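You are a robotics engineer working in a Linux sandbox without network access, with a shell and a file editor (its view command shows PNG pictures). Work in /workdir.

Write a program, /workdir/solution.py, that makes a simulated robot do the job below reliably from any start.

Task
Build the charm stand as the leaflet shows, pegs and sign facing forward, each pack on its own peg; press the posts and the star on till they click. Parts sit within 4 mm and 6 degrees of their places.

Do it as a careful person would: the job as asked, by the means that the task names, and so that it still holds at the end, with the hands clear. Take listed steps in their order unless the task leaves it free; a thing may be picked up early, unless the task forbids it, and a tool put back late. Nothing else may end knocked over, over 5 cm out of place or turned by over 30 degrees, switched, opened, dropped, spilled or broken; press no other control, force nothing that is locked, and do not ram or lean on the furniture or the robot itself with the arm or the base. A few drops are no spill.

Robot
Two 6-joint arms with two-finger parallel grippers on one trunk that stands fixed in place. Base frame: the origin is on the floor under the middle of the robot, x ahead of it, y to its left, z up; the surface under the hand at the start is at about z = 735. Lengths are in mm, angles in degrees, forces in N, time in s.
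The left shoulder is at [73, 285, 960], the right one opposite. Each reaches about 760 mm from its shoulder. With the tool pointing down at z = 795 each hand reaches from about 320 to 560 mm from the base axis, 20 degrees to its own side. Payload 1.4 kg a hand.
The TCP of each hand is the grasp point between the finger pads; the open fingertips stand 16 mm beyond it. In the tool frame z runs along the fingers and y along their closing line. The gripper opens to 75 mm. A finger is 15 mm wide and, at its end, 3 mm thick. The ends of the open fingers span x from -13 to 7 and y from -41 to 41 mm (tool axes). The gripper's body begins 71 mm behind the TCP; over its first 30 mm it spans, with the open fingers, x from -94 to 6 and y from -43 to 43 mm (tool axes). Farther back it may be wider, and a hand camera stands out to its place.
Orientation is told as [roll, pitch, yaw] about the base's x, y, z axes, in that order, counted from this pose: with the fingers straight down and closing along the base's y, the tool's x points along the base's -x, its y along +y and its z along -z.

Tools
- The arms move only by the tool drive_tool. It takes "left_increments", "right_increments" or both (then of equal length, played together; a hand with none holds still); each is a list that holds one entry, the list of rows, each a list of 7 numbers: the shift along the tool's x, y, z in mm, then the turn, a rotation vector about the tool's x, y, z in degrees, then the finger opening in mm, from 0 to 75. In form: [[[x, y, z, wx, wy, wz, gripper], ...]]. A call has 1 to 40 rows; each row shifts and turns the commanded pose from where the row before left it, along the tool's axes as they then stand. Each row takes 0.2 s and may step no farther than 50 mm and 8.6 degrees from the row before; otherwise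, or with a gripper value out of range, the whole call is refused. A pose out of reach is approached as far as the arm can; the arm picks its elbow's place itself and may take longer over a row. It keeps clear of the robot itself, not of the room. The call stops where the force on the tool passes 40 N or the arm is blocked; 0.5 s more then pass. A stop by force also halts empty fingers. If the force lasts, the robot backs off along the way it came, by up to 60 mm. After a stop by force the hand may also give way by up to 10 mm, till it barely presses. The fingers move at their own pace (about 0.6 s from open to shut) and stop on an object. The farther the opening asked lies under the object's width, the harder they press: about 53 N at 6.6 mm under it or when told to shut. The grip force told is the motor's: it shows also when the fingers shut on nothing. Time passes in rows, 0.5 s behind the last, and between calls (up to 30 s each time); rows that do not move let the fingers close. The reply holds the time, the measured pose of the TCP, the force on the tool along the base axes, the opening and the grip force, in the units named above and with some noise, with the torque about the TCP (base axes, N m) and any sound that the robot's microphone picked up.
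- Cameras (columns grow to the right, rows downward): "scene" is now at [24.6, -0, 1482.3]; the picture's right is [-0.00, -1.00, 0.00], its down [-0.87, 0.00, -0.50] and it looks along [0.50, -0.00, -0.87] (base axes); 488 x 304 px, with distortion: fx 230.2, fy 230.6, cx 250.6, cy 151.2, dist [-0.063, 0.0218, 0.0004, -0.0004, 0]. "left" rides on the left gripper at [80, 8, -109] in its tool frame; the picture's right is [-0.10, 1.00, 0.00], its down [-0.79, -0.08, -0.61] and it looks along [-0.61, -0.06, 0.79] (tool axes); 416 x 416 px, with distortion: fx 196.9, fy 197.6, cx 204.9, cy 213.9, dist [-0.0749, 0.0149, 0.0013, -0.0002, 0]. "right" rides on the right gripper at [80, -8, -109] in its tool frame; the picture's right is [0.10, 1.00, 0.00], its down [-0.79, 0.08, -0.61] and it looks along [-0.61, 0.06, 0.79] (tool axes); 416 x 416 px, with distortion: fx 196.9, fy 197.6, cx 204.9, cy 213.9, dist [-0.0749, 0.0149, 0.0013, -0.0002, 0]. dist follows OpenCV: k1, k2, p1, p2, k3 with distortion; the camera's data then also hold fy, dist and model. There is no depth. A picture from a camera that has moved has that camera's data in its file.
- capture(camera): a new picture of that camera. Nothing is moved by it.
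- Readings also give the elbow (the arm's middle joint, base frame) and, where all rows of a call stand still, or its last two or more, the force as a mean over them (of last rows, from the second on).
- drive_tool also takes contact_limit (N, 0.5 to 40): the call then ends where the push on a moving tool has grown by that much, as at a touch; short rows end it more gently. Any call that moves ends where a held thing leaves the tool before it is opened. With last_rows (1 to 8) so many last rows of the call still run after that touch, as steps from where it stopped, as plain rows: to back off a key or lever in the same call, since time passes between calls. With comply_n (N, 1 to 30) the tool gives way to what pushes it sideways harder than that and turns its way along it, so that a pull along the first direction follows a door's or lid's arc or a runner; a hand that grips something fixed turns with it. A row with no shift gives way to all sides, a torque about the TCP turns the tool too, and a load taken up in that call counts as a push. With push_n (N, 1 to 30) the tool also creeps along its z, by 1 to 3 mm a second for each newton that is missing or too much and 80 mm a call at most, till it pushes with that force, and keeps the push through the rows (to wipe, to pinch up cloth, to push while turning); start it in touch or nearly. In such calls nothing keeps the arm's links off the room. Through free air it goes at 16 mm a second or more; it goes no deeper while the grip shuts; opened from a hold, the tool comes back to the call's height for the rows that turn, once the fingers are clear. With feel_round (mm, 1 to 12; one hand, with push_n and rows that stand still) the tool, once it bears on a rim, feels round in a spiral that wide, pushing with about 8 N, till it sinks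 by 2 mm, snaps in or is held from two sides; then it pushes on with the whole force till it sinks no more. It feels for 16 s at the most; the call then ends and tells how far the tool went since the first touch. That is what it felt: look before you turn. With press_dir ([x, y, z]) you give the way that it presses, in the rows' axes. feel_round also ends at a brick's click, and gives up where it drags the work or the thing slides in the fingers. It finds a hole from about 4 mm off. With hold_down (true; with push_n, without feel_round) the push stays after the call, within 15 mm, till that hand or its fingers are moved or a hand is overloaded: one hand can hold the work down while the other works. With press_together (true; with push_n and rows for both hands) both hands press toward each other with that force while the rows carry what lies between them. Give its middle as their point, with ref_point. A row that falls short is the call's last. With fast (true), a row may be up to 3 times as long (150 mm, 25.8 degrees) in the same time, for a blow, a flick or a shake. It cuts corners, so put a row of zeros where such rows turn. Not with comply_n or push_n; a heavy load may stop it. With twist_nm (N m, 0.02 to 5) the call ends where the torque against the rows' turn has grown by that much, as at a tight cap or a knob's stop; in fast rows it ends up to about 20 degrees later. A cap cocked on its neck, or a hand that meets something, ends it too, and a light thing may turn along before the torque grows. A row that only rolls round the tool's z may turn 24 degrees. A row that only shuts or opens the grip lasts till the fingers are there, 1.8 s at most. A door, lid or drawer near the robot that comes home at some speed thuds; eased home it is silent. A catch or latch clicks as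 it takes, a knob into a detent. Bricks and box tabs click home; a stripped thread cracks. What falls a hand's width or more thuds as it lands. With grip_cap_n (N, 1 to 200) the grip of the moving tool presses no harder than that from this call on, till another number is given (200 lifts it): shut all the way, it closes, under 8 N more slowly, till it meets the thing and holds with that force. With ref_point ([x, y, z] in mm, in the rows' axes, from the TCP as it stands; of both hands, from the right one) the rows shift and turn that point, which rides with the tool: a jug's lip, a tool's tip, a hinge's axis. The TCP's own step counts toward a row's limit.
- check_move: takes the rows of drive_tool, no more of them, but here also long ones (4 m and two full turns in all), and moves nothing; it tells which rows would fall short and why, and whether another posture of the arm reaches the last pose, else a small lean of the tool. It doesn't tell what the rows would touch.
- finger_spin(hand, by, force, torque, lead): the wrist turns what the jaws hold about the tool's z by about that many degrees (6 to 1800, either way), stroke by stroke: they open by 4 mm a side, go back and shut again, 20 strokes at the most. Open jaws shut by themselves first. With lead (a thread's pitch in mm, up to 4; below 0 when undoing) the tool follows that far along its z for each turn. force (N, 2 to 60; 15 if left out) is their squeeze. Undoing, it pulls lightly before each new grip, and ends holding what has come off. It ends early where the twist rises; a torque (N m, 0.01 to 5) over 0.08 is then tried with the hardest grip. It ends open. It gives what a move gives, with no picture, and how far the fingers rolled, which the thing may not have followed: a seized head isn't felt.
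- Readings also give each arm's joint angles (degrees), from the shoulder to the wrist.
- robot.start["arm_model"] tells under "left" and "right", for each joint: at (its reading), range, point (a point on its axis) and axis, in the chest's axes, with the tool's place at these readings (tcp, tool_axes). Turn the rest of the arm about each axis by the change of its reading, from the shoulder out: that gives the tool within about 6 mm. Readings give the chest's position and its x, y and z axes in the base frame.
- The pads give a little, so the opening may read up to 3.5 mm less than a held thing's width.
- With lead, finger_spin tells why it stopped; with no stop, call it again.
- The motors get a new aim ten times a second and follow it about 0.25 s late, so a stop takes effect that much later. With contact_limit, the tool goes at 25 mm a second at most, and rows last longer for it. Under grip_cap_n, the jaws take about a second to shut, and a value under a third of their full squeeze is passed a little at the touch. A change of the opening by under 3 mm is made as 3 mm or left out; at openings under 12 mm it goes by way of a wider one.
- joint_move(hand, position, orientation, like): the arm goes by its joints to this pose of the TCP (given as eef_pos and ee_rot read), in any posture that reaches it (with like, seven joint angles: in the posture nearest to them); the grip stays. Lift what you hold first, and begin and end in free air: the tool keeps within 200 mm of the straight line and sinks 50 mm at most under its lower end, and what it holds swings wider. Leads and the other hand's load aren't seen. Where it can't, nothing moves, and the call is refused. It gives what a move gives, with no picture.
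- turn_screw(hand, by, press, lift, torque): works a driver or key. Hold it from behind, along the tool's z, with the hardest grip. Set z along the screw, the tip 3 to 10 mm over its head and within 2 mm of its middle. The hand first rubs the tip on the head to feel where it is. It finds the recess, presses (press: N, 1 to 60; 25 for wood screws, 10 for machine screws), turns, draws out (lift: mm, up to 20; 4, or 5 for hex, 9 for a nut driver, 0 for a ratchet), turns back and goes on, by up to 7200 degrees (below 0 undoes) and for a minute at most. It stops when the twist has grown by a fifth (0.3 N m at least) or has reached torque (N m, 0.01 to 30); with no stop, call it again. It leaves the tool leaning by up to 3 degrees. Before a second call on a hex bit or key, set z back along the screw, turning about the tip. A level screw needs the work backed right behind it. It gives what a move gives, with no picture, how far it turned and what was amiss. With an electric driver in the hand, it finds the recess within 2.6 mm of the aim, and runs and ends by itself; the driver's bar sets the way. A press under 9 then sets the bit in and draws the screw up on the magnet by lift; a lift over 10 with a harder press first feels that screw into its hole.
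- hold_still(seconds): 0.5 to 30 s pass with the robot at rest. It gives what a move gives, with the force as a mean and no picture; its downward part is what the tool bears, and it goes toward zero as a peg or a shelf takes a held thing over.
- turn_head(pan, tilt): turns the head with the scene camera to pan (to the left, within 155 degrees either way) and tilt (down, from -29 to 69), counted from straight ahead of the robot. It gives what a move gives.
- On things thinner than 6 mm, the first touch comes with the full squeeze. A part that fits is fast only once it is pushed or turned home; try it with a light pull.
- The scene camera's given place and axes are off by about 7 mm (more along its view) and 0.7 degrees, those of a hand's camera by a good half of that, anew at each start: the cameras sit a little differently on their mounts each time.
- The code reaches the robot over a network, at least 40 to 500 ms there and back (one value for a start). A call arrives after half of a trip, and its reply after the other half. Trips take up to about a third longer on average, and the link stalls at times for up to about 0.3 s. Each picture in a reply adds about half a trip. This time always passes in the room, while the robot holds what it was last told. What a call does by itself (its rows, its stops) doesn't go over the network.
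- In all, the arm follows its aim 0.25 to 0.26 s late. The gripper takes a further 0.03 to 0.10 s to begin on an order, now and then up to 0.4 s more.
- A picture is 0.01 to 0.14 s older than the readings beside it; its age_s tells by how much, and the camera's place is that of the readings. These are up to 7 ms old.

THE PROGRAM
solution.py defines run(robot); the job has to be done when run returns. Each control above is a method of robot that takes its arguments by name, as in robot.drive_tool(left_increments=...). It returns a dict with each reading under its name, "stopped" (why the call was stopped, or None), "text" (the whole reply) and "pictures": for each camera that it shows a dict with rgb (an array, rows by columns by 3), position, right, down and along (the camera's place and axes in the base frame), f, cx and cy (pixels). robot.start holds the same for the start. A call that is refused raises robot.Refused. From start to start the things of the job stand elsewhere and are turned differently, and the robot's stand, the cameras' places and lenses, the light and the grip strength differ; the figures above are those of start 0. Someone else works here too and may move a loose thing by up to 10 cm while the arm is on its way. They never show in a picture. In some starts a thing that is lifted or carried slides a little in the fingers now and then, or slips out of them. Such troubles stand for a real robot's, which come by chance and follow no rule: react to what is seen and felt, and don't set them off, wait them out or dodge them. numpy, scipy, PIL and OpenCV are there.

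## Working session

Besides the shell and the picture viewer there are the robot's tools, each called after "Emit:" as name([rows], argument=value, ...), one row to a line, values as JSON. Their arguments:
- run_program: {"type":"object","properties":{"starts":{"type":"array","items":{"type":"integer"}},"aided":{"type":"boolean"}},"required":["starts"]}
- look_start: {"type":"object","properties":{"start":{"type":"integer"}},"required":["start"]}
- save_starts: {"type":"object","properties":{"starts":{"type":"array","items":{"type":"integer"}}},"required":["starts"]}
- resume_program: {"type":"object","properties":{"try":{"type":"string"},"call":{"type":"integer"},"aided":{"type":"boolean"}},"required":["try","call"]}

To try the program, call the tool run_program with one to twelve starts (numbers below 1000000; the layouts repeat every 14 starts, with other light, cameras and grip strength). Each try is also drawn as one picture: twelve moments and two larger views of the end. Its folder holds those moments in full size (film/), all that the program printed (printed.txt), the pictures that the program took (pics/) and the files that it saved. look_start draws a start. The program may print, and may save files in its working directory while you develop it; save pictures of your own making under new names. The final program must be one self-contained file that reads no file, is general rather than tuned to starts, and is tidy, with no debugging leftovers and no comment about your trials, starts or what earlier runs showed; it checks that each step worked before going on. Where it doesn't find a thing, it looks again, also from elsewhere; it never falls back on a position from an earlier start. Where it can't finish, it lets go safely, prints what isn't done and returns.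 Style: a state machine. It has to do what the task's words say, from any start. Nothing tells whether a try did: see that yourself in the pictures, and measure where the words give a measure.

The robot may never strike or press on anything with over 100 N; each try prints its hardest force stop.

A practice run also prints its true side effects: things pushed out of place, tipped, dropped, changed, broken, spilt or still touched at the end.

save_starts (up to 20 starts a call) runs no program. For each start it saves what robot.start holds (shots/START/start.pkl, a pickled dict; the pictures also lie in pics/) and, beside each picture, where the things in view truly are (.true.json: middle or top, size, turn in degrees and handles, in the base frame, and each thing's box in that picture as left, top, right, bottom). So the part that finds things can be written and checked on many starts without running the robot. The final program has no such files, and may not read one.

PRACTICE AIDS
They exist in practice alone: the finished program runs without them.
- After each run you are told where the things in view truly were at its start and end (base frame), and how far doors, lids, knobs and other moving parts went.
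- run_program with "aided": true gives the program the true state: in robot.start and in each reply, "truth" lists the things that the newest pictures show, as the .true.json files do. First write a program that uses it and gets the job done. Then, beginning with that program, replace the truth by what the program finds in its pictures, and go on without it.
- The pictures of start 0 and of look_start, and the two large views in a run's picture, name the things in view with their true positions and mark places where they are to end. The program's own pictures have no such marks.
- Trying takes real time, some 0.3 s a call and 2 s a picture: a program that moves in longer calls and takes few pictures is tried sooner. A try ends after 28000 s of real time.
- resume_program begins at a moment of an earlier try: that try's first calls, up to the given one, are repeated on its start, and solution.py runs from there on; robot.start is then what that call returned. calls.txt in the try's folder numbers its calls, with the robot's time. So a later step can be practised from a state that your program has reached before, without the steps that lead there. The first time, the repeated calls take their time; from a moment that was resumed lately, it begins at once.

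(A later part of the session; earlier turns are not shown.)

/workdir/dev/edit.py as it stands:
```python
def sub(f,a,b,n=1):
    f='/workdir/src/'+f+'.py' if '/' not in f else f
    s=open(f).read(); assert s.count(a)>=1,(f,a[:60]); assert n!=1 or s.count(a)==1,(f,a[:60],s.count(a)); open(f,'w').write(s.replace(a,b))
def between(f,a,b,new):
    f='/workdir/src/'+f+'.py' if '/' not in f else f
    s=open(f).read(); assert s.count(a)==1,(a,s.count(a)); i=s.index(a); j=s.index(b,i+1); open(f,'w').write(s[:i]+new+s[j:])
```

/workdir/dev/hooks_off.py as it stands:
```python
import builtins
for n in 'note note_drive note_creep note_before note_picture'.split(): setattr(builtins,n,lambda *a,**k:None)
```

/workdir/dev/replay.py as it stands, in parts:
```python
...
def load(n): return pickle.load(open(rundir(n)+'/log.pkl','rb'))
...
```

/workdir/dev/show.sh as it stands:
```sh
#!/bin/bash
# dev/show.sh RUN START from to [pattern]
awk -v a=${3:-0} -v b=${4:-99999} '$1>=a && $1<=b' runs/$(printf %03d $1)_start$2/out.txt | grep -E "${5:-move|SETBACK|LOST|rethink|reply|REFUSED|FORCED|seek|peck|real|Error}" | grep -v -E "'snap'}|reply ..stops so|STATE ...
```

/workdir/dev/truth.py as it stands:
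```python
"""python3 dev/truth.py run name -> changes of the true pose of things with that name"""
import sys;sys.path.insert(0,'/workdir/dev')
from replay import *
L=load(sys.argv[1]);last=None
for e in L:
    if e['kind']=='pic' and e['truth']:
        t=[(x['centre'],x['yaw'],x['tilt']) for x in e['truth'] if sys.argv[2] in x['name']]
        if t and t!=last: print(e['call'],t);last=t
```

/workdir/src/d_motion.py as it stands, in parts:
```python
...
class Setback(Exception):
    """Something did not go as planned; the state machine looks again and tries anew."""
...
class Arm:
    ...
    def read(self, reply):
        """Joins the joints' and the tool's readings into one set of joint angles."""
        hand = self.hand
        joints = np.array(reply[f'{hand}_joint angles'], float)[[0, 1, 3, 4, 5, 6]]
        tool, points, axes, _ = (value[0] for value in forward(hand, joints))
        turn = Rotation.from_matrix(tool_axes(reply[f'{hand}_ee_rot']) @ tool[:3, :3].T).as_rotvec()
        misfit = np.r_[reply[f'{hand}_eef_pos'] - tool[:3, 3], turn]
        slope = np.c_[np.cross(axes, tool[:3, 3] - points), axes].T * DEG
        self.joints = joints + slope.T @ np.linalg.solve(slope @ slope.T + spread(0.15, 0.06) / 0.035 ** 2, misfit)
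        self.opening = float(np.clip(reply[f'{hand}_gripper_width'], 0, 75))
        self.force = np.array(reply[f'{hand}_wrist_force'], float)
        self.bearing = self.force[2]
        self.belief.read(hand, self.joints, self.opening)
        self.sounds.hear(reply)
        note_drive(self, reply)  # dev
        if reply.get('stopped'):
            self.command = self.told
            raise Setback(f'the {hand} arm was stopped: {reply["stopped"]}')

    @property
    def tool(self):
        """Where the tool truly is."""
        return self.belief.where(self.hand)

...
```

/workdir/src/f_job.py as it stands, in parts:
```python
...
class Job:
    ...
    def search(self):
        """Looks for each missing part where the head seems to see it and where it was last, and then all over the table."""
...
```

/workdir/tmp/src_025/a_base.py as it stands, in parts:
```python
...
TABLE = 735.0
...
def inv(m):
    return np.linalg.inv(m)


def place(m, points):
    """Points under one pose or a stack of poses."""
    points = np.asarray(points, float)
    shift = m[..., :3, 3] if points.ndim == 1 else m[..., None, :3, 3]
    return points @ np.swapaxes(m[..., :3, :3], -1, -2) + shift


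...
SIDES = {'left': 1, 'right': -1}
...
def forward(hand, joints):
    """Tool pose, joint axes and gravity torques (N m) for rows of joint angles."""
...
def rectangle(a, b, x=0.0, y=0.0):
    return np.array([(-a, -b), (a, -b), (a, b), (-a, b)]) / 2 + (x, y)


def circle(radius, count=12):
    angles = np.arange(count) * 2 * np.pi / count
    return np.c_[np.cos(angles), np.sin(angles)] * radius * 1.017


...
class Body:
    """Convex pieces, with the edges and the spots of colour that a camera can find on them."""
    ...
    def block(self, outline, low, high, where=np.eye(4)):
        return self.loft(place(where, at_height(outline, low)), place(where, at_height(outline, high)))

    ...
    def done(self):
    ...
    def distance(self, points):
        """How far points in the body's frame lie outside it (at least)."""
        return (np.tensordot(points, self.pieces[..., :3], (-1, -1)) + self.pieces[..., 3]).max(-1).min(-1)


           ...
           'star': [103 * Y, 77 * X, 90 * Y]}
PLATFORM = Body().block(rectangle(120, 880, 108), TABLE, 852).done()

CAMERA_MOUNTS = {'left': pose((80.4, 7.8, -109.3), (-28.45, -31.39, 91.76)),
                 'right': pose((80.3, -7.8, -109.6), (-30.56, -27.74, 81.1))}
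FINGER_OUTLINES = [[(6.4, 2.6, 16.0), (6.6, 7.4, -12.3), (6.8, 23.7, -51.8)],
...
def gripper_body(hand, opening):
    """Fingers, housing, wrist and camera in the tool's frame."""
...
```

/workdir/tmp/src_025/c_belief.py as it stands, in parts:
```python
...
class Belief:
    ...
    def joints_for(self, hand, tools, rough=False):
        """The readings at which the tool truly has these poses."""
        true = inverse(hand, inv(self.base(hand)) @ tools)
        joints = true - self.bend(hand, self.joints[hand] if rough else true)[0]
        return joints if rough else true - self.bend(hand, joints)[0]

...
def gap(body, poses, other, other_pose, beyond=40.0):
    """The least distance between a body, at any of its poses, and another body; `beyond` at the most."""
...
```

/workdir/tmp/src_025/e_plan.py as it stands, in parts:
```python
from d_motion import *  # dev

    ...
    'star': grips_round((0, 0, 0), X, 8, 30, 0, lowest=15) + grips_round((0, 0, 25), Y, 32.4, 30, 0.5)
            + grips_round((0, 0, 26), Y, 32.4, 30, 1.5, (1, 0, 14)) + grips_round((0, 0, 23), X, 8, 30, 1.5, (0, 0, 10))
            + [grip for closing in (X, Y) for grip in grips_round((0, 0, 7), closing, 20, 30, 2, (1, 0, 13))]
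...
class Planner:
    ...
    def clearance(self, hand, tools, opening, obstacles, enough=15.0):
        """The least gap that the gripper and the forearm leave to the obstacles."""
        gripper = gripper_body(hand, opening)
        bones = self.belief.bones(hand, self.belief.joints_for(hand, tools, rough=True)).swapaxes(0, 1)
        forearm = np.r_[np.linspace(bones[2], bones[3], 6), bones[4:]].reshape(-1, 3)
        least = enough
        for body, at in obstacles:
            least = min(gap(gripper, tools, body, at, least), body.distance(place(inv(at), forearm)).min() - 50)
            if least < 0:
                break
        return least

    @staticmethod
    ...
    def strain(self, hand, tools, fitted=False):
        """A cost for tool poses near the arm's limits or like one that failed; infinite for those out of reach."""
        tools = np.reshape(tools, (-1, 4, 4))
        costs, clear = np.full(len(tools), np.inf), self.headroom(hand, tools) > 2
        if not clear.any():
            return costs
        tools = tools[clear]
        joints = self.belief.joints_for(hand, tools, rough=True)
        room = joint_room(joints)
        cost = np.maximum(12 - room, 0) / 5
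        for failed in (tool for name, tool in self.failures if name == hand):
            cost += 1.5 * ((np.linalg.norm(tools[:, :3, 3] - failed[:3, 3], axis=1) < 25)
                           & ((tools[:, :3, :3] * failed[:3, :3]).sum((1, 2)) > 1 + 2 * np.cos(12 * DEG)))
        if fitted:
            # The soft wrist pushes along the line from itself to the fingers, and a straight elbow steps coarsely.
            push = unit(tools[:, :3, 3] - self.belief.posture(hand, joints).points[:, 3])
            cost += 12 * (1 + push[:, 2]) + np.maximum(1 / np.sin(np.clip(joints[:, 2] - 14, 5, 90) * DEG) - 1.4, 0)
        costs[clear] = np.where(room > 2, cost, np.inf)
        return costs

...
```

Emit:
run_program(starts=[0], aided=true)

```text
start 0: the program ran to its end; ended at 64 s after 260 calls; force stops 0; side effects: none; picture: runs/026_start0/film.png
truly, at the start (base frame, mm): peg rail middle [325.0, 214.0, 742.0], turned -68.0 degrees; red bear pack middle [459.0, -271.0, 768.0], turned -91.0 degrees; yellow bear pack middle [305.0, -247.0, 768.0], turned -98.0 degrees; blue bear pack middle [512.0, -401.0, 768.0], turned -89.0 degrees; peg rail middle [497.0, 219.0, 742.0], turned -83.0 degrees; pink heart pack middle [346.0, -306.0, 768.0], turned -122.0 degrees; purple heart pack middle [409.0, -320.0, 768.0], turned -82.0 degrees; green heart pack middle [283.0, -402.0, 768.0], turned -86.0 degrees; header sign middle [626.0, 154.0, 757.0], turned -98.0 degrees; square post middle [616.0, -239.0, 782.0], turned -112.0 degrees; square post middle [550.0, -289.0, 782.0], turned -54.0 degrees; square post middle [683.0, -296.0, 782.0], turned -125.0 degrees; square post middle [593.0, -505.0, 782.0], turned -97.0 degrees; star topper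 middle [552.0, -218.0, 754.0], turned -63.0 degrees; stand foot middle [433.0, -100.0, 751.0], turned -90.0 degrees
truly, at the end (base frame, mm): peg rail middle [325.0, 214.0, 742.0], turned -68.0 degrees; red bear pack middle [459.0, -271.0, 768.0], turned -91.0 degrees; yellow bear pack middle [305.0, -247.0, 768.0], turned -98.0 degrees; blue bear pack middle [512.0, -401.0, 768.0], turned -89.0 degrees; peg rail middle [497.0, 219.0, 742.0], turned -83.0 degrees; pink heart pack middle [346.0, -306.0, 768.0], turned -122.0 degrees; purple heart pack middle [409.0, -320.0, 768.0], turned -82.0 degrees; green heart pack middle [283.0, -402.0, 768.0], turned -86.0 degrees; header sign middle [626.0, 154.0, 757.0], turned -98.0 degrees; square post middle [616.0, -239.0, 782.0], turned -112.0 degrees; square post middle [550.0, -289.0, 782.0], turned -54.0 degrees; square post middle [683.0, -296.0, 782.0], turned -125.0 degrees; square post middle [593.0, -505.0, 782.0], turned -97.0 degrees; star topper middle [552.0, -218.0, 754.0], turned -63.0 degrees; stand foot middle [433.0, -100.0, 751.0], turned -90.0 degrees
every row is in reach
right hand would fall short: row 38, 39, 40 (row 38: the arm would meet the other arm; short by 5.0 mm and 1.0 degrees; no clear posture reaches the last pose from here; it does with the tool turned by [7.0, 8.0, 10.0] degrees about the base axes)
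every row is in reach
every row is in reach
right hand would fall short: row 20, 21, 22, 23, 24, 25, 26, 27, 28, 29, 30, 31, 32, 33, 34, 35, 36, 37, 38, 39, 40 (row 20: the arm would meet the robot's body; short by 8.0 mm and 1.0 degrees; no clear posture reaches the last pose from here)
every row is in reach
```

```bash
cd /workdir && cat > tmp/v1.py <<'E'
import sys,pickle,re;sys.path.insert(0,'/workdir/dev')
from replay import *
from collections import Counter
D=pickle.load(open('runs/026_start0/probe.pkl','rb'))
why=Counter();bad=[];good=[]
for hand,j0,j1,t in D:
    js=np.linspace(j0,j1,41)
    m=re.search(r'\(row (\d+): ([^;]*); short by ([\d.]+)',t)
    if m:
        why[m[2]]+=1;k=int(m[1])
        if 'body' in m[2]: bad.append((js[k-1],js[k],float(m[3])))
        good+=list(js[1:k])
    else: good+=list(js[1:])
print(why,len(good))
good=np.array(good)
pickle.dump((good,bad),open('tmp/selfcol.pkl','wb'))
g=gripper_body('right',40)
for a,b,s in bad[:45]:
    P=forward('right',b);pts=place(P.tool[0],g.rims)
    d=PLATFORM.distance(pts);r=np.hypot(pts[:,0]-60,pts[:,1]+300);k=r.argmin()
    print(b.round(0),'tcp',P.tool[0][:3,3].round(0),'plat %.0f'%d.min(),'rmin %.0f'%r[k],pts[k].round(0),g.rims[k].round(0),'J5',P.points[0,4].round(0))
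E
python3 tmp/v1.py
```

```text
Counter({"the arm would meet the robot's body": 87, 'the arm would meet the other arm': 26}) 8506
[ 38.   8. 129.  47.  68.  50.] tcp [180. -89. 869.] plat 0 rmin 185 [ 112. -122. 1011.] [ 104.  -23. -121.] J5 [ 268. -138. 1009.]
[ 12. -12. 143.  55.  91.  32.] tcp [ 181. -254.  866.] plat -0 rmin 70 [  88. -235.  996.] [ 104.  -23. -121.] J5 [ 239. -263. 1028.]
[-32.  19. 138.  69.  64.  42.] tcp [ 183. -260.  884.] plat 12 rmin 98 [ 158. -309.  924.] [ -5. -44. -52.] J5 [ 234. -407.  956.]
[-24. -20. 142.  73. 117.  -5.] tcp [  95. -402.  928.] plat 51 rmin 26 [  61. -326. 1065.] [  94.    4. -130.] J5 [ 199. -361. 1058.]
[-16.   1. 133.  75.  73.  -4.] tcp [ 157. -280.  914.] plat 40 rmin 52 [ 111. -313. 1064.] [ 106.   -2. -121.] J5 [ 258. -356. 1031.]
[ 46.  30. 141.  31. 118. -51.] tcp [ 240. -270.  776.] plat 1 rmin 139 [ 187. -245.  839.] [  6.  48. -71.] J5 [ 215. -141.  887.]
[ 51. -27. 153.  21.  76. -36.] tcp [ 195. -108.  878.] plat 7 rmin 112 [ 137. -219. 1067.] [ -18.   26. -225.] J5 [ 169. -165. 1038.]
[-42.  12. 125.  64. 106. -13.] tcp [ 143. -448.  879.] plat 7 rmin 117 [ 113. -404. 1030.] [ 106.    3. -121.] J5 [ 252. -474. 1009.]
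[ 32.   5. 139.  49.  93. -37.] tcp [ 203. -252.  835.] plat 8 rmin 127 [ 185. -317.  954.] [  92.    4. -102.] J5 [ 245. -183.  987.]
[ 10.  16. 137.  49.  86. -18.] tcp [ 189. -280.  816.] plat 0 rmin 89 [ 145. -326.  964.] [ 106.    3. -121.] J5 [ 287. -260.  956.]
[ 26.   4. 132.  69.  95.  30.] tcp [ 159. -242.  885.] plat 11 rmin 88 [ 109. -227. 1018.] [  93.  -22. -107.] J5 [ 258. -203. 1020.]
[-19.  17. 135.  53.  98. -14.] tcp [ 171. -376.  828.] plat -11 rmin 94 [ 128. -366.  982.] [ 106.    3. -121.] J5 [ 283. -378.  959.]
[ 34. -11. 136.  63. 107.  10.] tcp [ 189. -263.  899.] plat 25 rmin 39 [  93. -279. 1027.] [ 105.  -13. -121.] J5 [ 220. -191. 1053.]
[-29.  17. 128.  69.  92.  10.] tcp [ 162. -355.  870.] plat 0 rmin 95 [ 143. -346. 1030.] [ 104.  -23. -121.] J5 [ 274. -420.  984.]
[ 60.  23. 141.  72. 134. -82.] tcp [ 243. -279.  898.] plat -7 rmin 82 [ 123. -248.  913.] [-94.  44. -69.] J5 [ 155. -138.  943.]
[ 23.  33. 123.  66.  46. -58.] tcp [ 165. -161.  835.] plat -9 rmin 132 [ 191. -286.  886.] [  92.    4. -102.] J5 [ 306. -197.  926.]
[ 42.  -2. 141.  34.  82.   6.] tcp [ 190. -144.  837.] plat 0 rmin 82 [ 118. -242.  943.] [ 104.  -18. -121.] J5 [ 226. -148. 1005.]
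[ 25. -18. 141.  71.  66.  14.] tcp [ 102. -195.  924.] plat 50 rmin 32 [  57. -268. 1060.] [ 100.  -23. -124.] J5 [ 204. -233. 1057.]
[-30.  23. 119.  77.  92. -35.] tcp [ 166. -397.  883.] plat 9 rmin 117 [ 152. -372.  882.] [ 6. 23. 16.] J5 [ 296. -437.  988.]
[ 23. -19. 136.  70. 114.  13.] tcp [ 182. -310.  929.] plat 53 rmin 18 [  78. -296. 1050.] [ 104.  -18. -121.] J5 [ 217. -232. 1078.]
[ -7.  -6. 155.  30. 101. -75.] tcp [ 215. -391.  816.] plat 8 rmin 125 [ 176. -345.  879.] [-16.  48. -71.] J5 [ 231. -320.  971.]
[-35. -14. 149.  66. 119. -61.] tcp [  59. -438.  904.] plat 35 rmin 75 [ 100. -364.  945.] [-39.  48. -71.] J5 [ 178. -382. 1015.]
[  1.  15. 134.  58. 118. -40.] tcp [ 202. -401.  866.] plat 7 rmin 136 [ 187. -351.  910.] [  6.  44. -52.] J5 [ 292. -298.  970.]
[ 25.  14. 143.  40. 101.  42.] tcp [ 179. -247.  791.] plat -3 rmin 100 [ 107. -212.  903.] [  90.  -22. -102.] J5 [ 252. -211.  943.]
[ 25.  11. 137.  46.  84.  -6.] tcp [ 191. -224.  821.] plat 3 rmin 77 [ 133. -275.  962.] [ 106.    3. -121.] J5 [ 271. -201.  971.]
[-27.   5. 143.  77. 123. -55.] tcp [  67. -439.  927.] plat 31 rmin 74 [ 111. -354.  926.] [-66.  44. -52.] J5 [ 213. -377.  993.]
[ -9.  11. 138.  76.  68.  25.] tcp [ 137. -232.  913.] plat 36 rmin 75 [ 131. -275.  944.] [  6. -38. -37.] J5 [ 255. -332.  989.]
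[ 26.  10. 131.  66. 101.   4.] tcp [ 181. -273.  876.] plat 4 rmin 78 [ 128. -262. 1028.] [ 106.    3. -121.] J5 [ 269. -197. 1003.]
[ 26.   1. 143.  45.  94. -20.] tcp [ 199. -259.  833.] plat 6 rmin 80 [ 137. -320.  968.] [ 106.    3. -121.] J5 [ 245. -208.  990.]
[ 31.  17. 132.  78. 105.  34.] tcp [ 136. -278.  894.] plat 17 rmin 66 [ 119. -271.  876.] [ 6. 20. 16.] J5 [ 251. -188.  984.]
[ 29. -11. 142.  54.  90. -34.] tcp [ 192. -255.  867.] plat 1 rmin 99 [ 154. -330.  976.] [  92.    4. -102.] J5 [ 225. -208. 1030.]
[ 44.  -7. 142.  30.  75. -21.] tcp [ 204. -124.  851.] plat 9 rmin 107 [ 158. -257.  929.] [ 106.    3. -121.] J5 [ 221. -146. 1021.]
[-23. -24. 142.  78.  67. -50.] tcp [ 133. -294.  916.] plat 39 rmin 55 [ 114. -290. 1000.] [  6.  48. -71.] J5 [ 186. -353. 1069.]
[ 20.   9. 136.  64.  90. -38.] tcp [ 171. -289.  861.] plat -1 rmin 85 [ 144. -285.  856.] [ 6. 23. 16.] J5 [ 264. -225.  991.]
[ 14.   5. 134.  59.  81. -28.] tcp [ 190. -261.  859.] plat -1 rmin 100 [ 156. -327.  974.] [  92.    4. -102.] J5 [ 279. -246. 1005.]
[ 15.  17. 147.  37. 115.  35.] tcp [ 175. -318.  786.] plat -7 rmin 59 [ 104. -261.  889.] [  90.  -22. -102.] J5 [ 249. -248.  925.]
[-21. -10. 148.  47.  74.  28.] tcp [ 199. -282.  854.] plat 7 rmin 67 [ 111. -256.  986.] [ 104.  -23. -121.] J5 [ 225. -362. 1004.]
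[ -3.  12. 136.  75.  87.  19.] tcp [ 124. -281.  895.] plat 24 rmin 41 [ 101. -298.  892.] [  6. -23.  16.] J5 [ 265. -311.  989.]
[ -3. -11. 143.  80. 126. -43.] tcp [ 115. -425.  955.] plat 82 rmin 74 [ 116. -349.  996.] [-11.  48. -71.] J5 [ 212. -309. 1038.]
[-30.  25. 145.  74.  51.  67.] tcp [ 186. -216.  905.] plat -1 rmin 56 [ 114. -317.  903.] [-94. -44. -69.] J5 [ 205. -384.  937.]
[-17.  -8. 153.  31. 119. -27.] tcp [ 176. -437.  843.] plat -4 rmin 87 [ 101. -377.  973.] [  86.    5. -137.] J5 [ 231. -353.  982.]
[ -1.   6. 139.  53. 103.  25.] tcp [ 185. -323.  840.] plat -2 rmin 68 [ 122. -272.  979.] [ 104.  -23. -121.] J5 [ 275. -304.  986.]
[-27.   4. 139.  42. 118.  53.] tcp [ 202. -426.  831.] plat 7 rmin 129 [ 189. -302.  902.] [  93.  -22. -107.] J5 [ 261. -401.  990.]
[-34.  -9. 141.  69.  83.  35.] tcp [ 151. -308.  894.] plat 23 rmin 65 [ 124. -305.  884.] [  6. -23.  16.] J5 [ 204. -398. 1031.]
[ 38. -22. 156.  61.  46.  57.] tcp [  32. -142.  922.] plat 45 rmin 73 [  85. -231.  971.] [ -23.  -44. -103.] J5 [ 156. -226. 1007.]
```

```bash
cd /workdir && W=200 dev/show.sh 25 41 80 92 "." ; python3 dev/replay.py 25:41 "[82,83,84]" 4 2 "(130,150,290,310)"; python3 - <<'E'
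import sys,pickle;sys.path.insert(0,'/workdir/dev')
from replay import *
L=load('25:41')
for e in L:
    if e['kind']=='drive' and 84<=e['call']<=89: print(e['call'],e['joints'].round(0),e['reply']['right_wrist_force'])
good,bad=pickle.load(open('tmp/selfcol.pkl','rb'))
g=gripper_body('right',40)
def gaps(js,body):
    return np.array([body.distance(place(t,g.rims)).min() for t in forward('right',js).tool])
for r,top in ((70,1080),(80,1100),(85,1120)):
    body=Body().block(rectangle(140,900,108),TABLE,862).block(circle(r)+(60,-300),862,top).done()
    b=gaps(np.array([x[1] for x in bad]),body);a=gaps(good[::4],body)
    print(r,top,np.sort(b)[-8:].round(0),(a<3).mean(),(gaps(good[::4],PLATFORM)<3).mean())
E
```

```text
80 pic R foot:90/100/74
80 inspect red pack ([570.8 -166.4 767.9] [-0 -0 1]) 1.99 (0.87 0.92 1.00) (0.80 0.98 1.00)
80 STATE plan
80 move star None <R w32.4 at[685 -79 772] p44 y20 c4.5> <R w32.4 at[591 -273 772] p45 y19 c2.1>
80 STATE reach
82 pic R *foot:86/100/68 *star:86/99/100
84 pic R *star:84/99/100
84 STATE grasp
84 run 53.77 [0 -0.8 -0.2] [-0 -0.2 -0.7] 0.70
85 run 7.68 [-2.1 -1.8 -1.7] [-0.2 0.7 -0.4] 0.90
87 run -0.22 [0.8 0.2 0.5] [-0.1 0.4 -0.3] 1.10
88 closed 18.70
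88 LOST star
88 SETBACK the fingers missed the star
88 STATE recover
90 STATE choose
91 pic scene *foot:90/100/100
91 STATE search
85 [20. 72. 46. 18. 91. -1.] [-4.3, -1.2, 0.9]
86 [20. 72. 48. 18. 91. -1.] [3.3, 1.1, -0.1]
87 [20. 74. 44. 19. 91. -1.] [-4.4, -1.5, 1.1]
88 [20. 74. 44. 18. 91. -0.] [-1.1, -1.2, 2.0]
89 [20. 73. 45. 18. 91. -0.] [0.5, -0.3, 0.4]
70 1080 [ 3.  4.  4.  4.  5.  5.  8. 10.] 0.1231781852374236 0.005641748942172073
80 1100 [-1. -1. -1. -0.  1.  1.  2.  3.] 0.2750352609308886 0.005641748942172073
85 1120 [-2. -1. -1. -1. -0.  1.  1.  2.] 0.3441466854724965 0.005641748942172073
```

View /workdir/tmp/a.png

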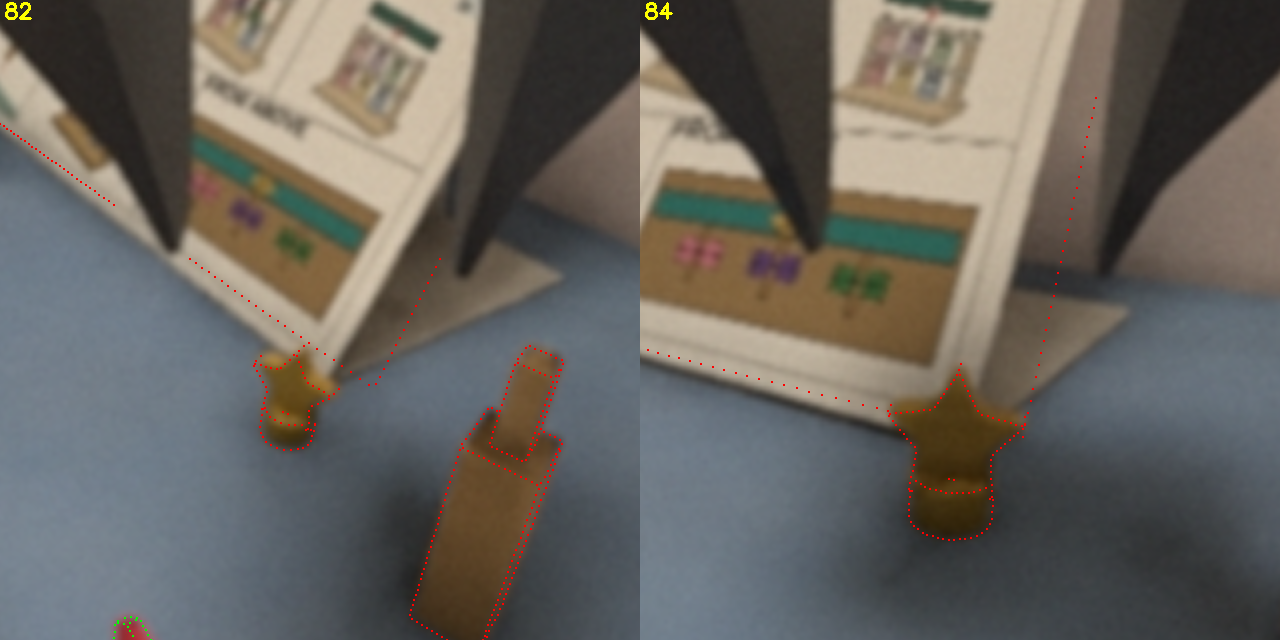

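```bash
cd /workdir && for f in runs/0*/out.txt; do awk -v f=$f '/ move star/ {m=$0; w=1} / move / && !/ move star/ {w=0} /closed/ && w {print f, $NF, substr(m,1,170)}' $f; done | sed -E 's/ open[0-9]* back\[[^]]*\]//g' | cut -c1-200
```

```text
runs/013_start0/out.txt 31.00 585 1009 move star None <right w32.4 at[ 557. -221.  764.] pitch14 yaw27 c1.0> <right w32.4 at[ 567. -273.  764.] pitch14 yaw40 open52 back[-8. -
runs/013_start0/out.txt 31.00 610 1053 move star star1@0 <right w32.4 at[ 567. -274.  763.] pitch22 yaw38 c0.8> <right w32.4 at[ 460. -102.  978.] pitch22 yaw0 open52 back[
runs/013_start0/out.txt 30.80 689 1173 move star star1@0 <right w32.4 at[ 569. -152.  763.] pitch22 yaw59 c0.8> <right w32.4 at[ 462. -101.  978.] pitch23 yaw0 open52 back[
runs/013_start0/out.txt 30.80 752 1275 move star star1@0 <right w32.4 at[ 570. -184.  763.] pitch22 yaw60 c0.8> <right w32.4 at[ 463. -101.  978.] pitch23 yaw0 open52 back[
runs/013_start0/out.txt 30.80 838 1408 move star star1@0 <right w32.4 at[ 570. -151.  763.] pitch22 yaw60 c0.8> <right w32.4 at[ 463. -100.  978.] pitch23 yaw0 open52 back[
runs/013_start0/out.txt 30.80 919 1538 move star star1@0 <right w32.4 at[ 569. -152.  763.] pitch22 yaw59 c0.8> <right w32.4 at[ 462. -100.  978.] pitch23 yaw0 open52 back[
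runs/013_start12/out.txt 7.60 450 716 move star None <right w8 at[546. -86. 767.] pitch29 yaw73 c0.0> <right w8 at[476. 117. 767.] pitch29 yaw30 c0
runs/013_start5/out.txt 7.60 597 869 move star star1@0 <right w8 at[ 594. -195.  766.] pitch44 yaw73 c0.5> <right w8 at[514. -56. 981.] pitch44 yaw91 open28 back[ -0. -28.
runs/013_start5/out.txt 31.00 663 961 move star star1@0 <right w32.4 at[356. -56. 763.] pitch29 yaw-39 c0.5> <right w32.4 at[509. -48. 977.] pitch31 yaw0 open52 back[-21.  
runs/013_start5/out.txt 7.60 744 1066 move star star1@0 <right w8 at[356. -65. 767.] pitch37 yaw48 c0.2> <right w8 at[511. -54. 981.] pitch37 yaw91 open28 back[ -1. -27.  
runs/013_start5/out.txt 7.60 778 1118 move star star1@0 <right w8 at[357. -63. 767.] pitch37 yaw49 c0.2> <right w8 at[513. -54. 981.] pitch37 yaw91 open28 back[ -1. -28.  
runs/013_start7/out.txt 7.40 23 69 move star None <left w8 at[617.  57. 766.] pitch44 yaw-64 c0.5> <left w8 at[600. 126. 766.] pitch45 yaw-90 c0.5
runs/013_start7/out.txt 16.10 570 1017 move star None <left w8 at[600. 125. 765.] pitch52 yaw-90 c1.0> <left w8 at[595. 303. 765.] pitch52 yaw-30 c
runs/013_start7/out.txt 7.40 693 1278 move star None <left w8 at[602. 123. 767.] pitch37 yaw-89 c4.2> <left w8 at[598. 305. 767.] pitch37 yaw-70 c0.2
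runs/019_start2/out.txt 7.40 541 880 move star None <right w8 at[ 547. -174.  767.] pitch29 yaw60 c0.0> <right w8 at[ 536. -237.  767.] pitch29 yaw-30 open28 back[-17.  10
runs/019_start2/out.txt 30.80 565 925 move star star1@0 <right w32.4 at[ 539. -244.  763.] pitch29 yaw60 c0.5> <right w32.4 at[453. -12. 978.] pitch30 yaw0 open52 back[-20.
runs/019_start5/out.txt 7.60 488 693 move star star1@0 <right w8 at[ 593. -198.  766.] pitch44 yaw73 c0.5> <right w8 at[515. -59. 981.] pitch45 yaw89 open28 back[ -0. -28.
runs/020_start3/out.txt 31.00 23 62 move star None <right w32.4 at[581.  -4. 761.] pitch45 yaw24 c1.0> <right w32.4 at[549. -90. 761.] pitch45 yaw0 open52 back[-28.   0.  4
runs/020_start3/out.txt 31.00 46 104 move star None <right w32.4 at[507. -40. 755.] pitch28 yaw24 c3.5> <right w32.4 at[555. -76. 755.] pitch27 yaw89 open52 back[ -0. -19. 
runs/020_start8/out.txt 7.40 936 1592 move star None <right w8 at[ 597. -154.  767.] pitch22 yaw14 c1.0> <right w8 at[ 596. -362.  767.] pitch22 yaw30 open28 back[-13.  -8
runs/021_start17/out.txt 7.30 35 126 move star None <left w8 at[594.  -2. 765.] pitch45 yaw-64 c0.5> <left w8 at[596. -41. 766.] pitch45 yaw-50 
runs/021_start22/out.txt 7.30 24 72 move star None <right w8 at[ 594. -160.  767.] pitch22 yaw5 c0.2> <right w8 at[327. -94. 767.] pitch22 yaw50
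runs/022_start17/out.txt 7.30 24 70 move star None <left w8 at[595.  -2. 766.] pitch44 yaw-64 c0.5> <left w8 at[596. -41. 766.] pitch45 yaw-50 c
runs/023_start17/out.txt 30.70 725 1432 move star star1@0 <right w32.4 at[595. -51. 773.] pitch29 yaw40 c2.2> <right w32.4 at[452.  -3. 988.] pitch29 yaw1 open52 back[-20.  
runs/025_start35/out.txt 7.40 24 71 move star None <left w8 at[603.  64. 767.] pitch37 yaw-71 c0.5> <left w8 at[333.  49. 767.] pitch37 yaw-130 c0.2>
runs/025_start35/out.txt 31.00 1592 4458 move star star1@0 <left w32.4 at[323.  47. 763.] pitch29 yaw-39 c0.5> <left w32.4 at[496.  44. 978.] pitch30 yaw0 open52 back[-20.  
runs/025_start41/out.txt 18.70 80 182 move star None <right w32.4 at[685. -79. 772.] pitch44 yaw20 c4.5> <right w32.4 at[ 591. -273.  772.] pitch45 yaw19 open52 back[-27. -1
runs/025_start41/out.txt 37.20 121 298 move star None <right w38 at[690. -69. 759.] pitch40 yaw-8 c8.0> <right w38 at[ 365. -106.  759.] pitch43 yaw107 open58 back[ 0.  0. 4
```

```bash
cd /workdir && python3 - <<'E'
import sys; sys.path.insert(0,'dev')
from edit import *
sub('a_base',"PLATFORM = Body().block(rectangle(120, 880, 108), TABLE, 852).done()\n",
"""PLATFORM = Body().block(rectangle(120, 880, 108), TABLE, 852).done()
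TRUNKS = {hand: Body().block(rectangle(136, 896, 108), TABLE, 860).block(circle(70) + (60, 300 * side), 860, 1080).done()
          for hand, side in SIDES.items()}  # what the robot keeps a hand out of, going by its readings
""")
sub('e_plan',"""        bones = self.belief.bones(hand, self.belief.joints_for(hand, tools, rough=True)).swapaxes(0, 1)
        forearm = np.r_[np.linspace(bones[2], bones[3], 6), bones[4:]].reshape(-1, 3)
        least = enough
        for body, at in obstacles:
            least = min(gap(gripper, tools, body, at, least), body.distance(place(inv(at), forearm)).min() - 50)
            if least < 0:
                break
        return least
""","""        joints = self.belief.joints_for(hand, tools, rough=True)
        bones = self.belief.bones(hand, joints).swapaxes(0, 1)
        forearm = np.r_[np.linspace(bones[2], bones[3], 6), bones[4:]].reshape(-1, 3)
        least = gap(gripper, forward(hand, joints).tool, TRUNKS[hand], np.eye(4), enough)
        for body, at in obstacles:
            if least < 0:
                break
            least = min(gap(gripper, tools, body, at, least), body.distance(place(inv(at), forearm)).min() - 50)
        return least
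""")
sub('e_plan',"32.4, 30, 1.5, (1, 0, 14))","32.4, 30, 1.5, (0, 0, 10))")
sub('d_motion',"""        if reply.get('stopped'):
            self.command = self.told
            raise Setback(f'the {hand} arm was stopped: {reply["stopped"]}')
""","""        if reply.get('stopped') or f'{hand} hand out of reach' in reply['text']:
            self.command = self.told
            raise Setback(f'the {hand} arm was stopped: {reply["stopped"] or "a pose was out of its reach"}')
""")
E
W=170 dev/show.sh 25 35 195 470 "move|SETBACK|LOST|closed|reply|rethink|sits|hung|threaded"; python3 dev/truth.py 25:35 red | head; python3 dev/truth.py 25:35 "stand foot" | head
```

```text
202 closed 36.60
220 threaded [-11.4 0.3 4.9]
222 hung [0.3 0.5 1.6]
225 sits blue pack 4.76 [2 -0.2 -2.1] [-0.9 2.3 -1 ]
228 sits blue pack 8.15 [2.8 -2.1 -5.1] [1 2.9 1.8]
229 move blue pack pack0@-66 <R w40 at[470 -25 789] p42 y1 c1.8> <R w40 at[466 -22 793] p45 y0 c0.3>
238 closed 36.20
250 threaded [-11.9 1 5.5]
252 hung [0.1 0.7 2.1]
255 sits blue pack 3.39 [-0.9 0.3 -1.9] [0 -2 0]
258 sits blue pack 8.24 [-7.2 -3 -3.9] [1.1 1.5 1 ]
259 move blue pack pack0@-66 <R w40 at[459 -25 790] p43 y0 c0.3> <R w40 at[466 -22 793] p45 y0 c0.3>
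265 move blue pack pack0@-66 <R w40 at[464 -22 791] p44 y1 c0.3> <R w40 at[466 -22 793] p45 y0 c0.3>
272 closed 36.40
288 threaded [-10 -0.7 5 ]
290 hung [-0.1 0.3 2.5]
293 sits blue pack 4.22 [-1.8 1.2 -1.7] [0.2 -2 -0.2]
296 sits blue pack 8.91 [-8.2 -2.4 -3.9] [1.3 1.5 1 ]
297 move blue pack pack0@-66 <R w40 at[458 -25 790] p43 y0 c0.3> <R w40 at[466 -22 793] p45 y0 c0.3>
303 move blue pack pack0@-66 <R w40 at[463 -21 791] p43 y1 c0.3> <R w40 at[466 -21 793] p45 y0 c0.3>
318 closed 36.40
329 threaded [-12.6 0.4 4.5]
331 hung [0.1 0.1 2.2]
334 sits blue pack 4.69 [-0.7 1.1 -3.4] [0.2 -2.5 -0.2]
337 sits blue pack 9.19 [-6.4 -2.1 -5.4] [1.7 -0.1 1.2]
338 move blue pack pack0@-66 <R w40 at[459 -25 788] p45 y0 c0.3> <R w40 at[466 -21 792] p44 y0 c0.3>
344 move blue pack pack0@-66 <R w40 at[464 -21 790] p45 y1 c0.3> <R w40 at[466 -21 792] p45 y0 c0.3>
354 closed 36.40
363 threaded [-10.9 -0.1 5.1]
366 hung [1.1 0.4 2.2]
369 sits blue pack 2.51 [-0.6 0.7 -1.6] [0.1 -1.4 0.5]
369 sits blue pack 2.51 [-0.6 0.7 -1.6] [0.1 -1.4 0.5]
370 move yellow pack pack0@0 <R w40 at[482 -144 769] p37 y-15 c1.2> <R w40 at[466 44 804] p37 y0 c1.7>
378 closed 37.20
390 threaded [-11.8 0.2 4.8]
392 hung [0 0.6 2 ]
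395 sits yellow pack 3.37 [1.7 0.1 -2.7] [-0.6 0.2 -0.6]
398 sits yellow pack 2.50 [1.3 -0.2 -2.3] [-0.7 -0.6 -0.7]
399 move red pack None <R w40 at[547 -128 761] p14 y-3 c1.0> <R w40 at[328 -131 761] p14 y-60 c0.7>
408 closed 37.60
422 move red pack pack0@66 <L w40 at[328 -130 759] p37 y-60 c0.1> <L w40 at[465 110 793] p37 y0 c2.0>
431 closed 37.40
444 threaded [-9.1 1 5.2]
446 hung [0.6 -0.9 2.6]
449 sits red pack 3.22 [1.1 0.1 -2.7] [0.3 0.6 0.5]
452 sits red pack 2.10 [0.2 0.2 -2.1] [0.3 -0.2 0.2]
453 move post None <R w22 at[616 -285 780] p22 y13 c0.1> <R w22 at[326 -183 780] p22 y39 c0.1>
456 move post None <R w22 at[615 -283 780] p22 y-6 c0.1> <R w22 at[326 -183 780] p22 y39 c0.1>
463 closed 21.20
6 [([553.0, -122.0, 768.0], -94.0, 0)]
411 [([339.0, -127.0, 898.0], -149.0, 1)]
413 [([334.0, -128.0, 800.0], -150.0, 1)]
421 [([333.0, -128.0, 768.0], -150.0, 0)]
434 [([430.0, 96.0, 902.0], -94.0, 1)]
436 [([428.0, 115.0, 807.0], -90.0, 1)]
442 [([448.0, 115.0, 804.0], -89.0, 1)]
444 [([465.0, 117.0, 806.0], -89.0, 1)]
449 [([474.0, 116.0, 801.0], -90.0, 0)]
522 [([474.0, 116.0, 802.0], -90.0, 0)]
8 [([483.0, 50.0, 751.0], -90.0, 0)]
```

```bash
cd /workdir && python3 dev/truth.py 25:35 "blue" | head -20; W=170 dev/show.sh 25 35 222 230 "pic|jump|sits"; python3 dev/replay.py 25:35 "[225,228,255,258]" 3 2 "(100,130,316,330)"
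```

```text
6 [([492.0, -317.0, 768.0], -86.0, 0)]
205 [([439.0, -25.0, 909.0], -89.0, 1)]
207 [([430.0, -16.0, 808.0], -90.0, 0)]
215 [([446.0, -13.0, 807.0], -90.0, 1)]
218 [([446.0, -14.0, 806.0], -91.0, 1)]
220 [([463.0, -14.0, 807.0], -91.0, 2)]
225 [([474.0, -16.0, 802.0], -90.0, 0)]
242 [([423.0, -19.0, 804.0], -89.0, 0)]
248 [([438.0, -15.0, 806.0], -90.0, 1)]
250 [([455.0, -15.0, 807.0], -90.0, 1)]
255 [([466.0, -17.0, 802.0], -90.0, 0)]
276 [([427.0, -17.0, 809.0], -90.0, 2)]
281 [([438.0, -15.0, 805.0], -90.0, 0)]
286 [([438.0, -17.0, 805.0], -90.0, 0)]
288 [([455.0, -17.0, 807.0], -90.0, 0)]
293 [([465.0, -16.0, 802.0], -90.0, 0)]
322 [([426.0, -16.0, 809.0], -91.0, 1)]
327 [([437.0, -15.0, 805.0], -91.0, 1)]
329 [([453.0, -16.0, 806.0], -92.0, 1)]
334 [([466.0, -16.0, 801.0], -90.0, 2)]
225 pic R *foot:90/99/80 *blue:95/98/99
225 sits blue pack 4.76 [2 -0.2 -2.1] [-0.9 2.3 -1 ]
228 jump blue pack [0.9 -1.8 -2.9] [1.8 0.7 2.8] 0.73 0.92
228 pic L *foot:92/99/78 *blue:91/82/96
228 sits blue pack 8.15 [2.8 -2.1 -5.1] [1 2.9 1.8]
229 pic scene *foot:97/99/12
```

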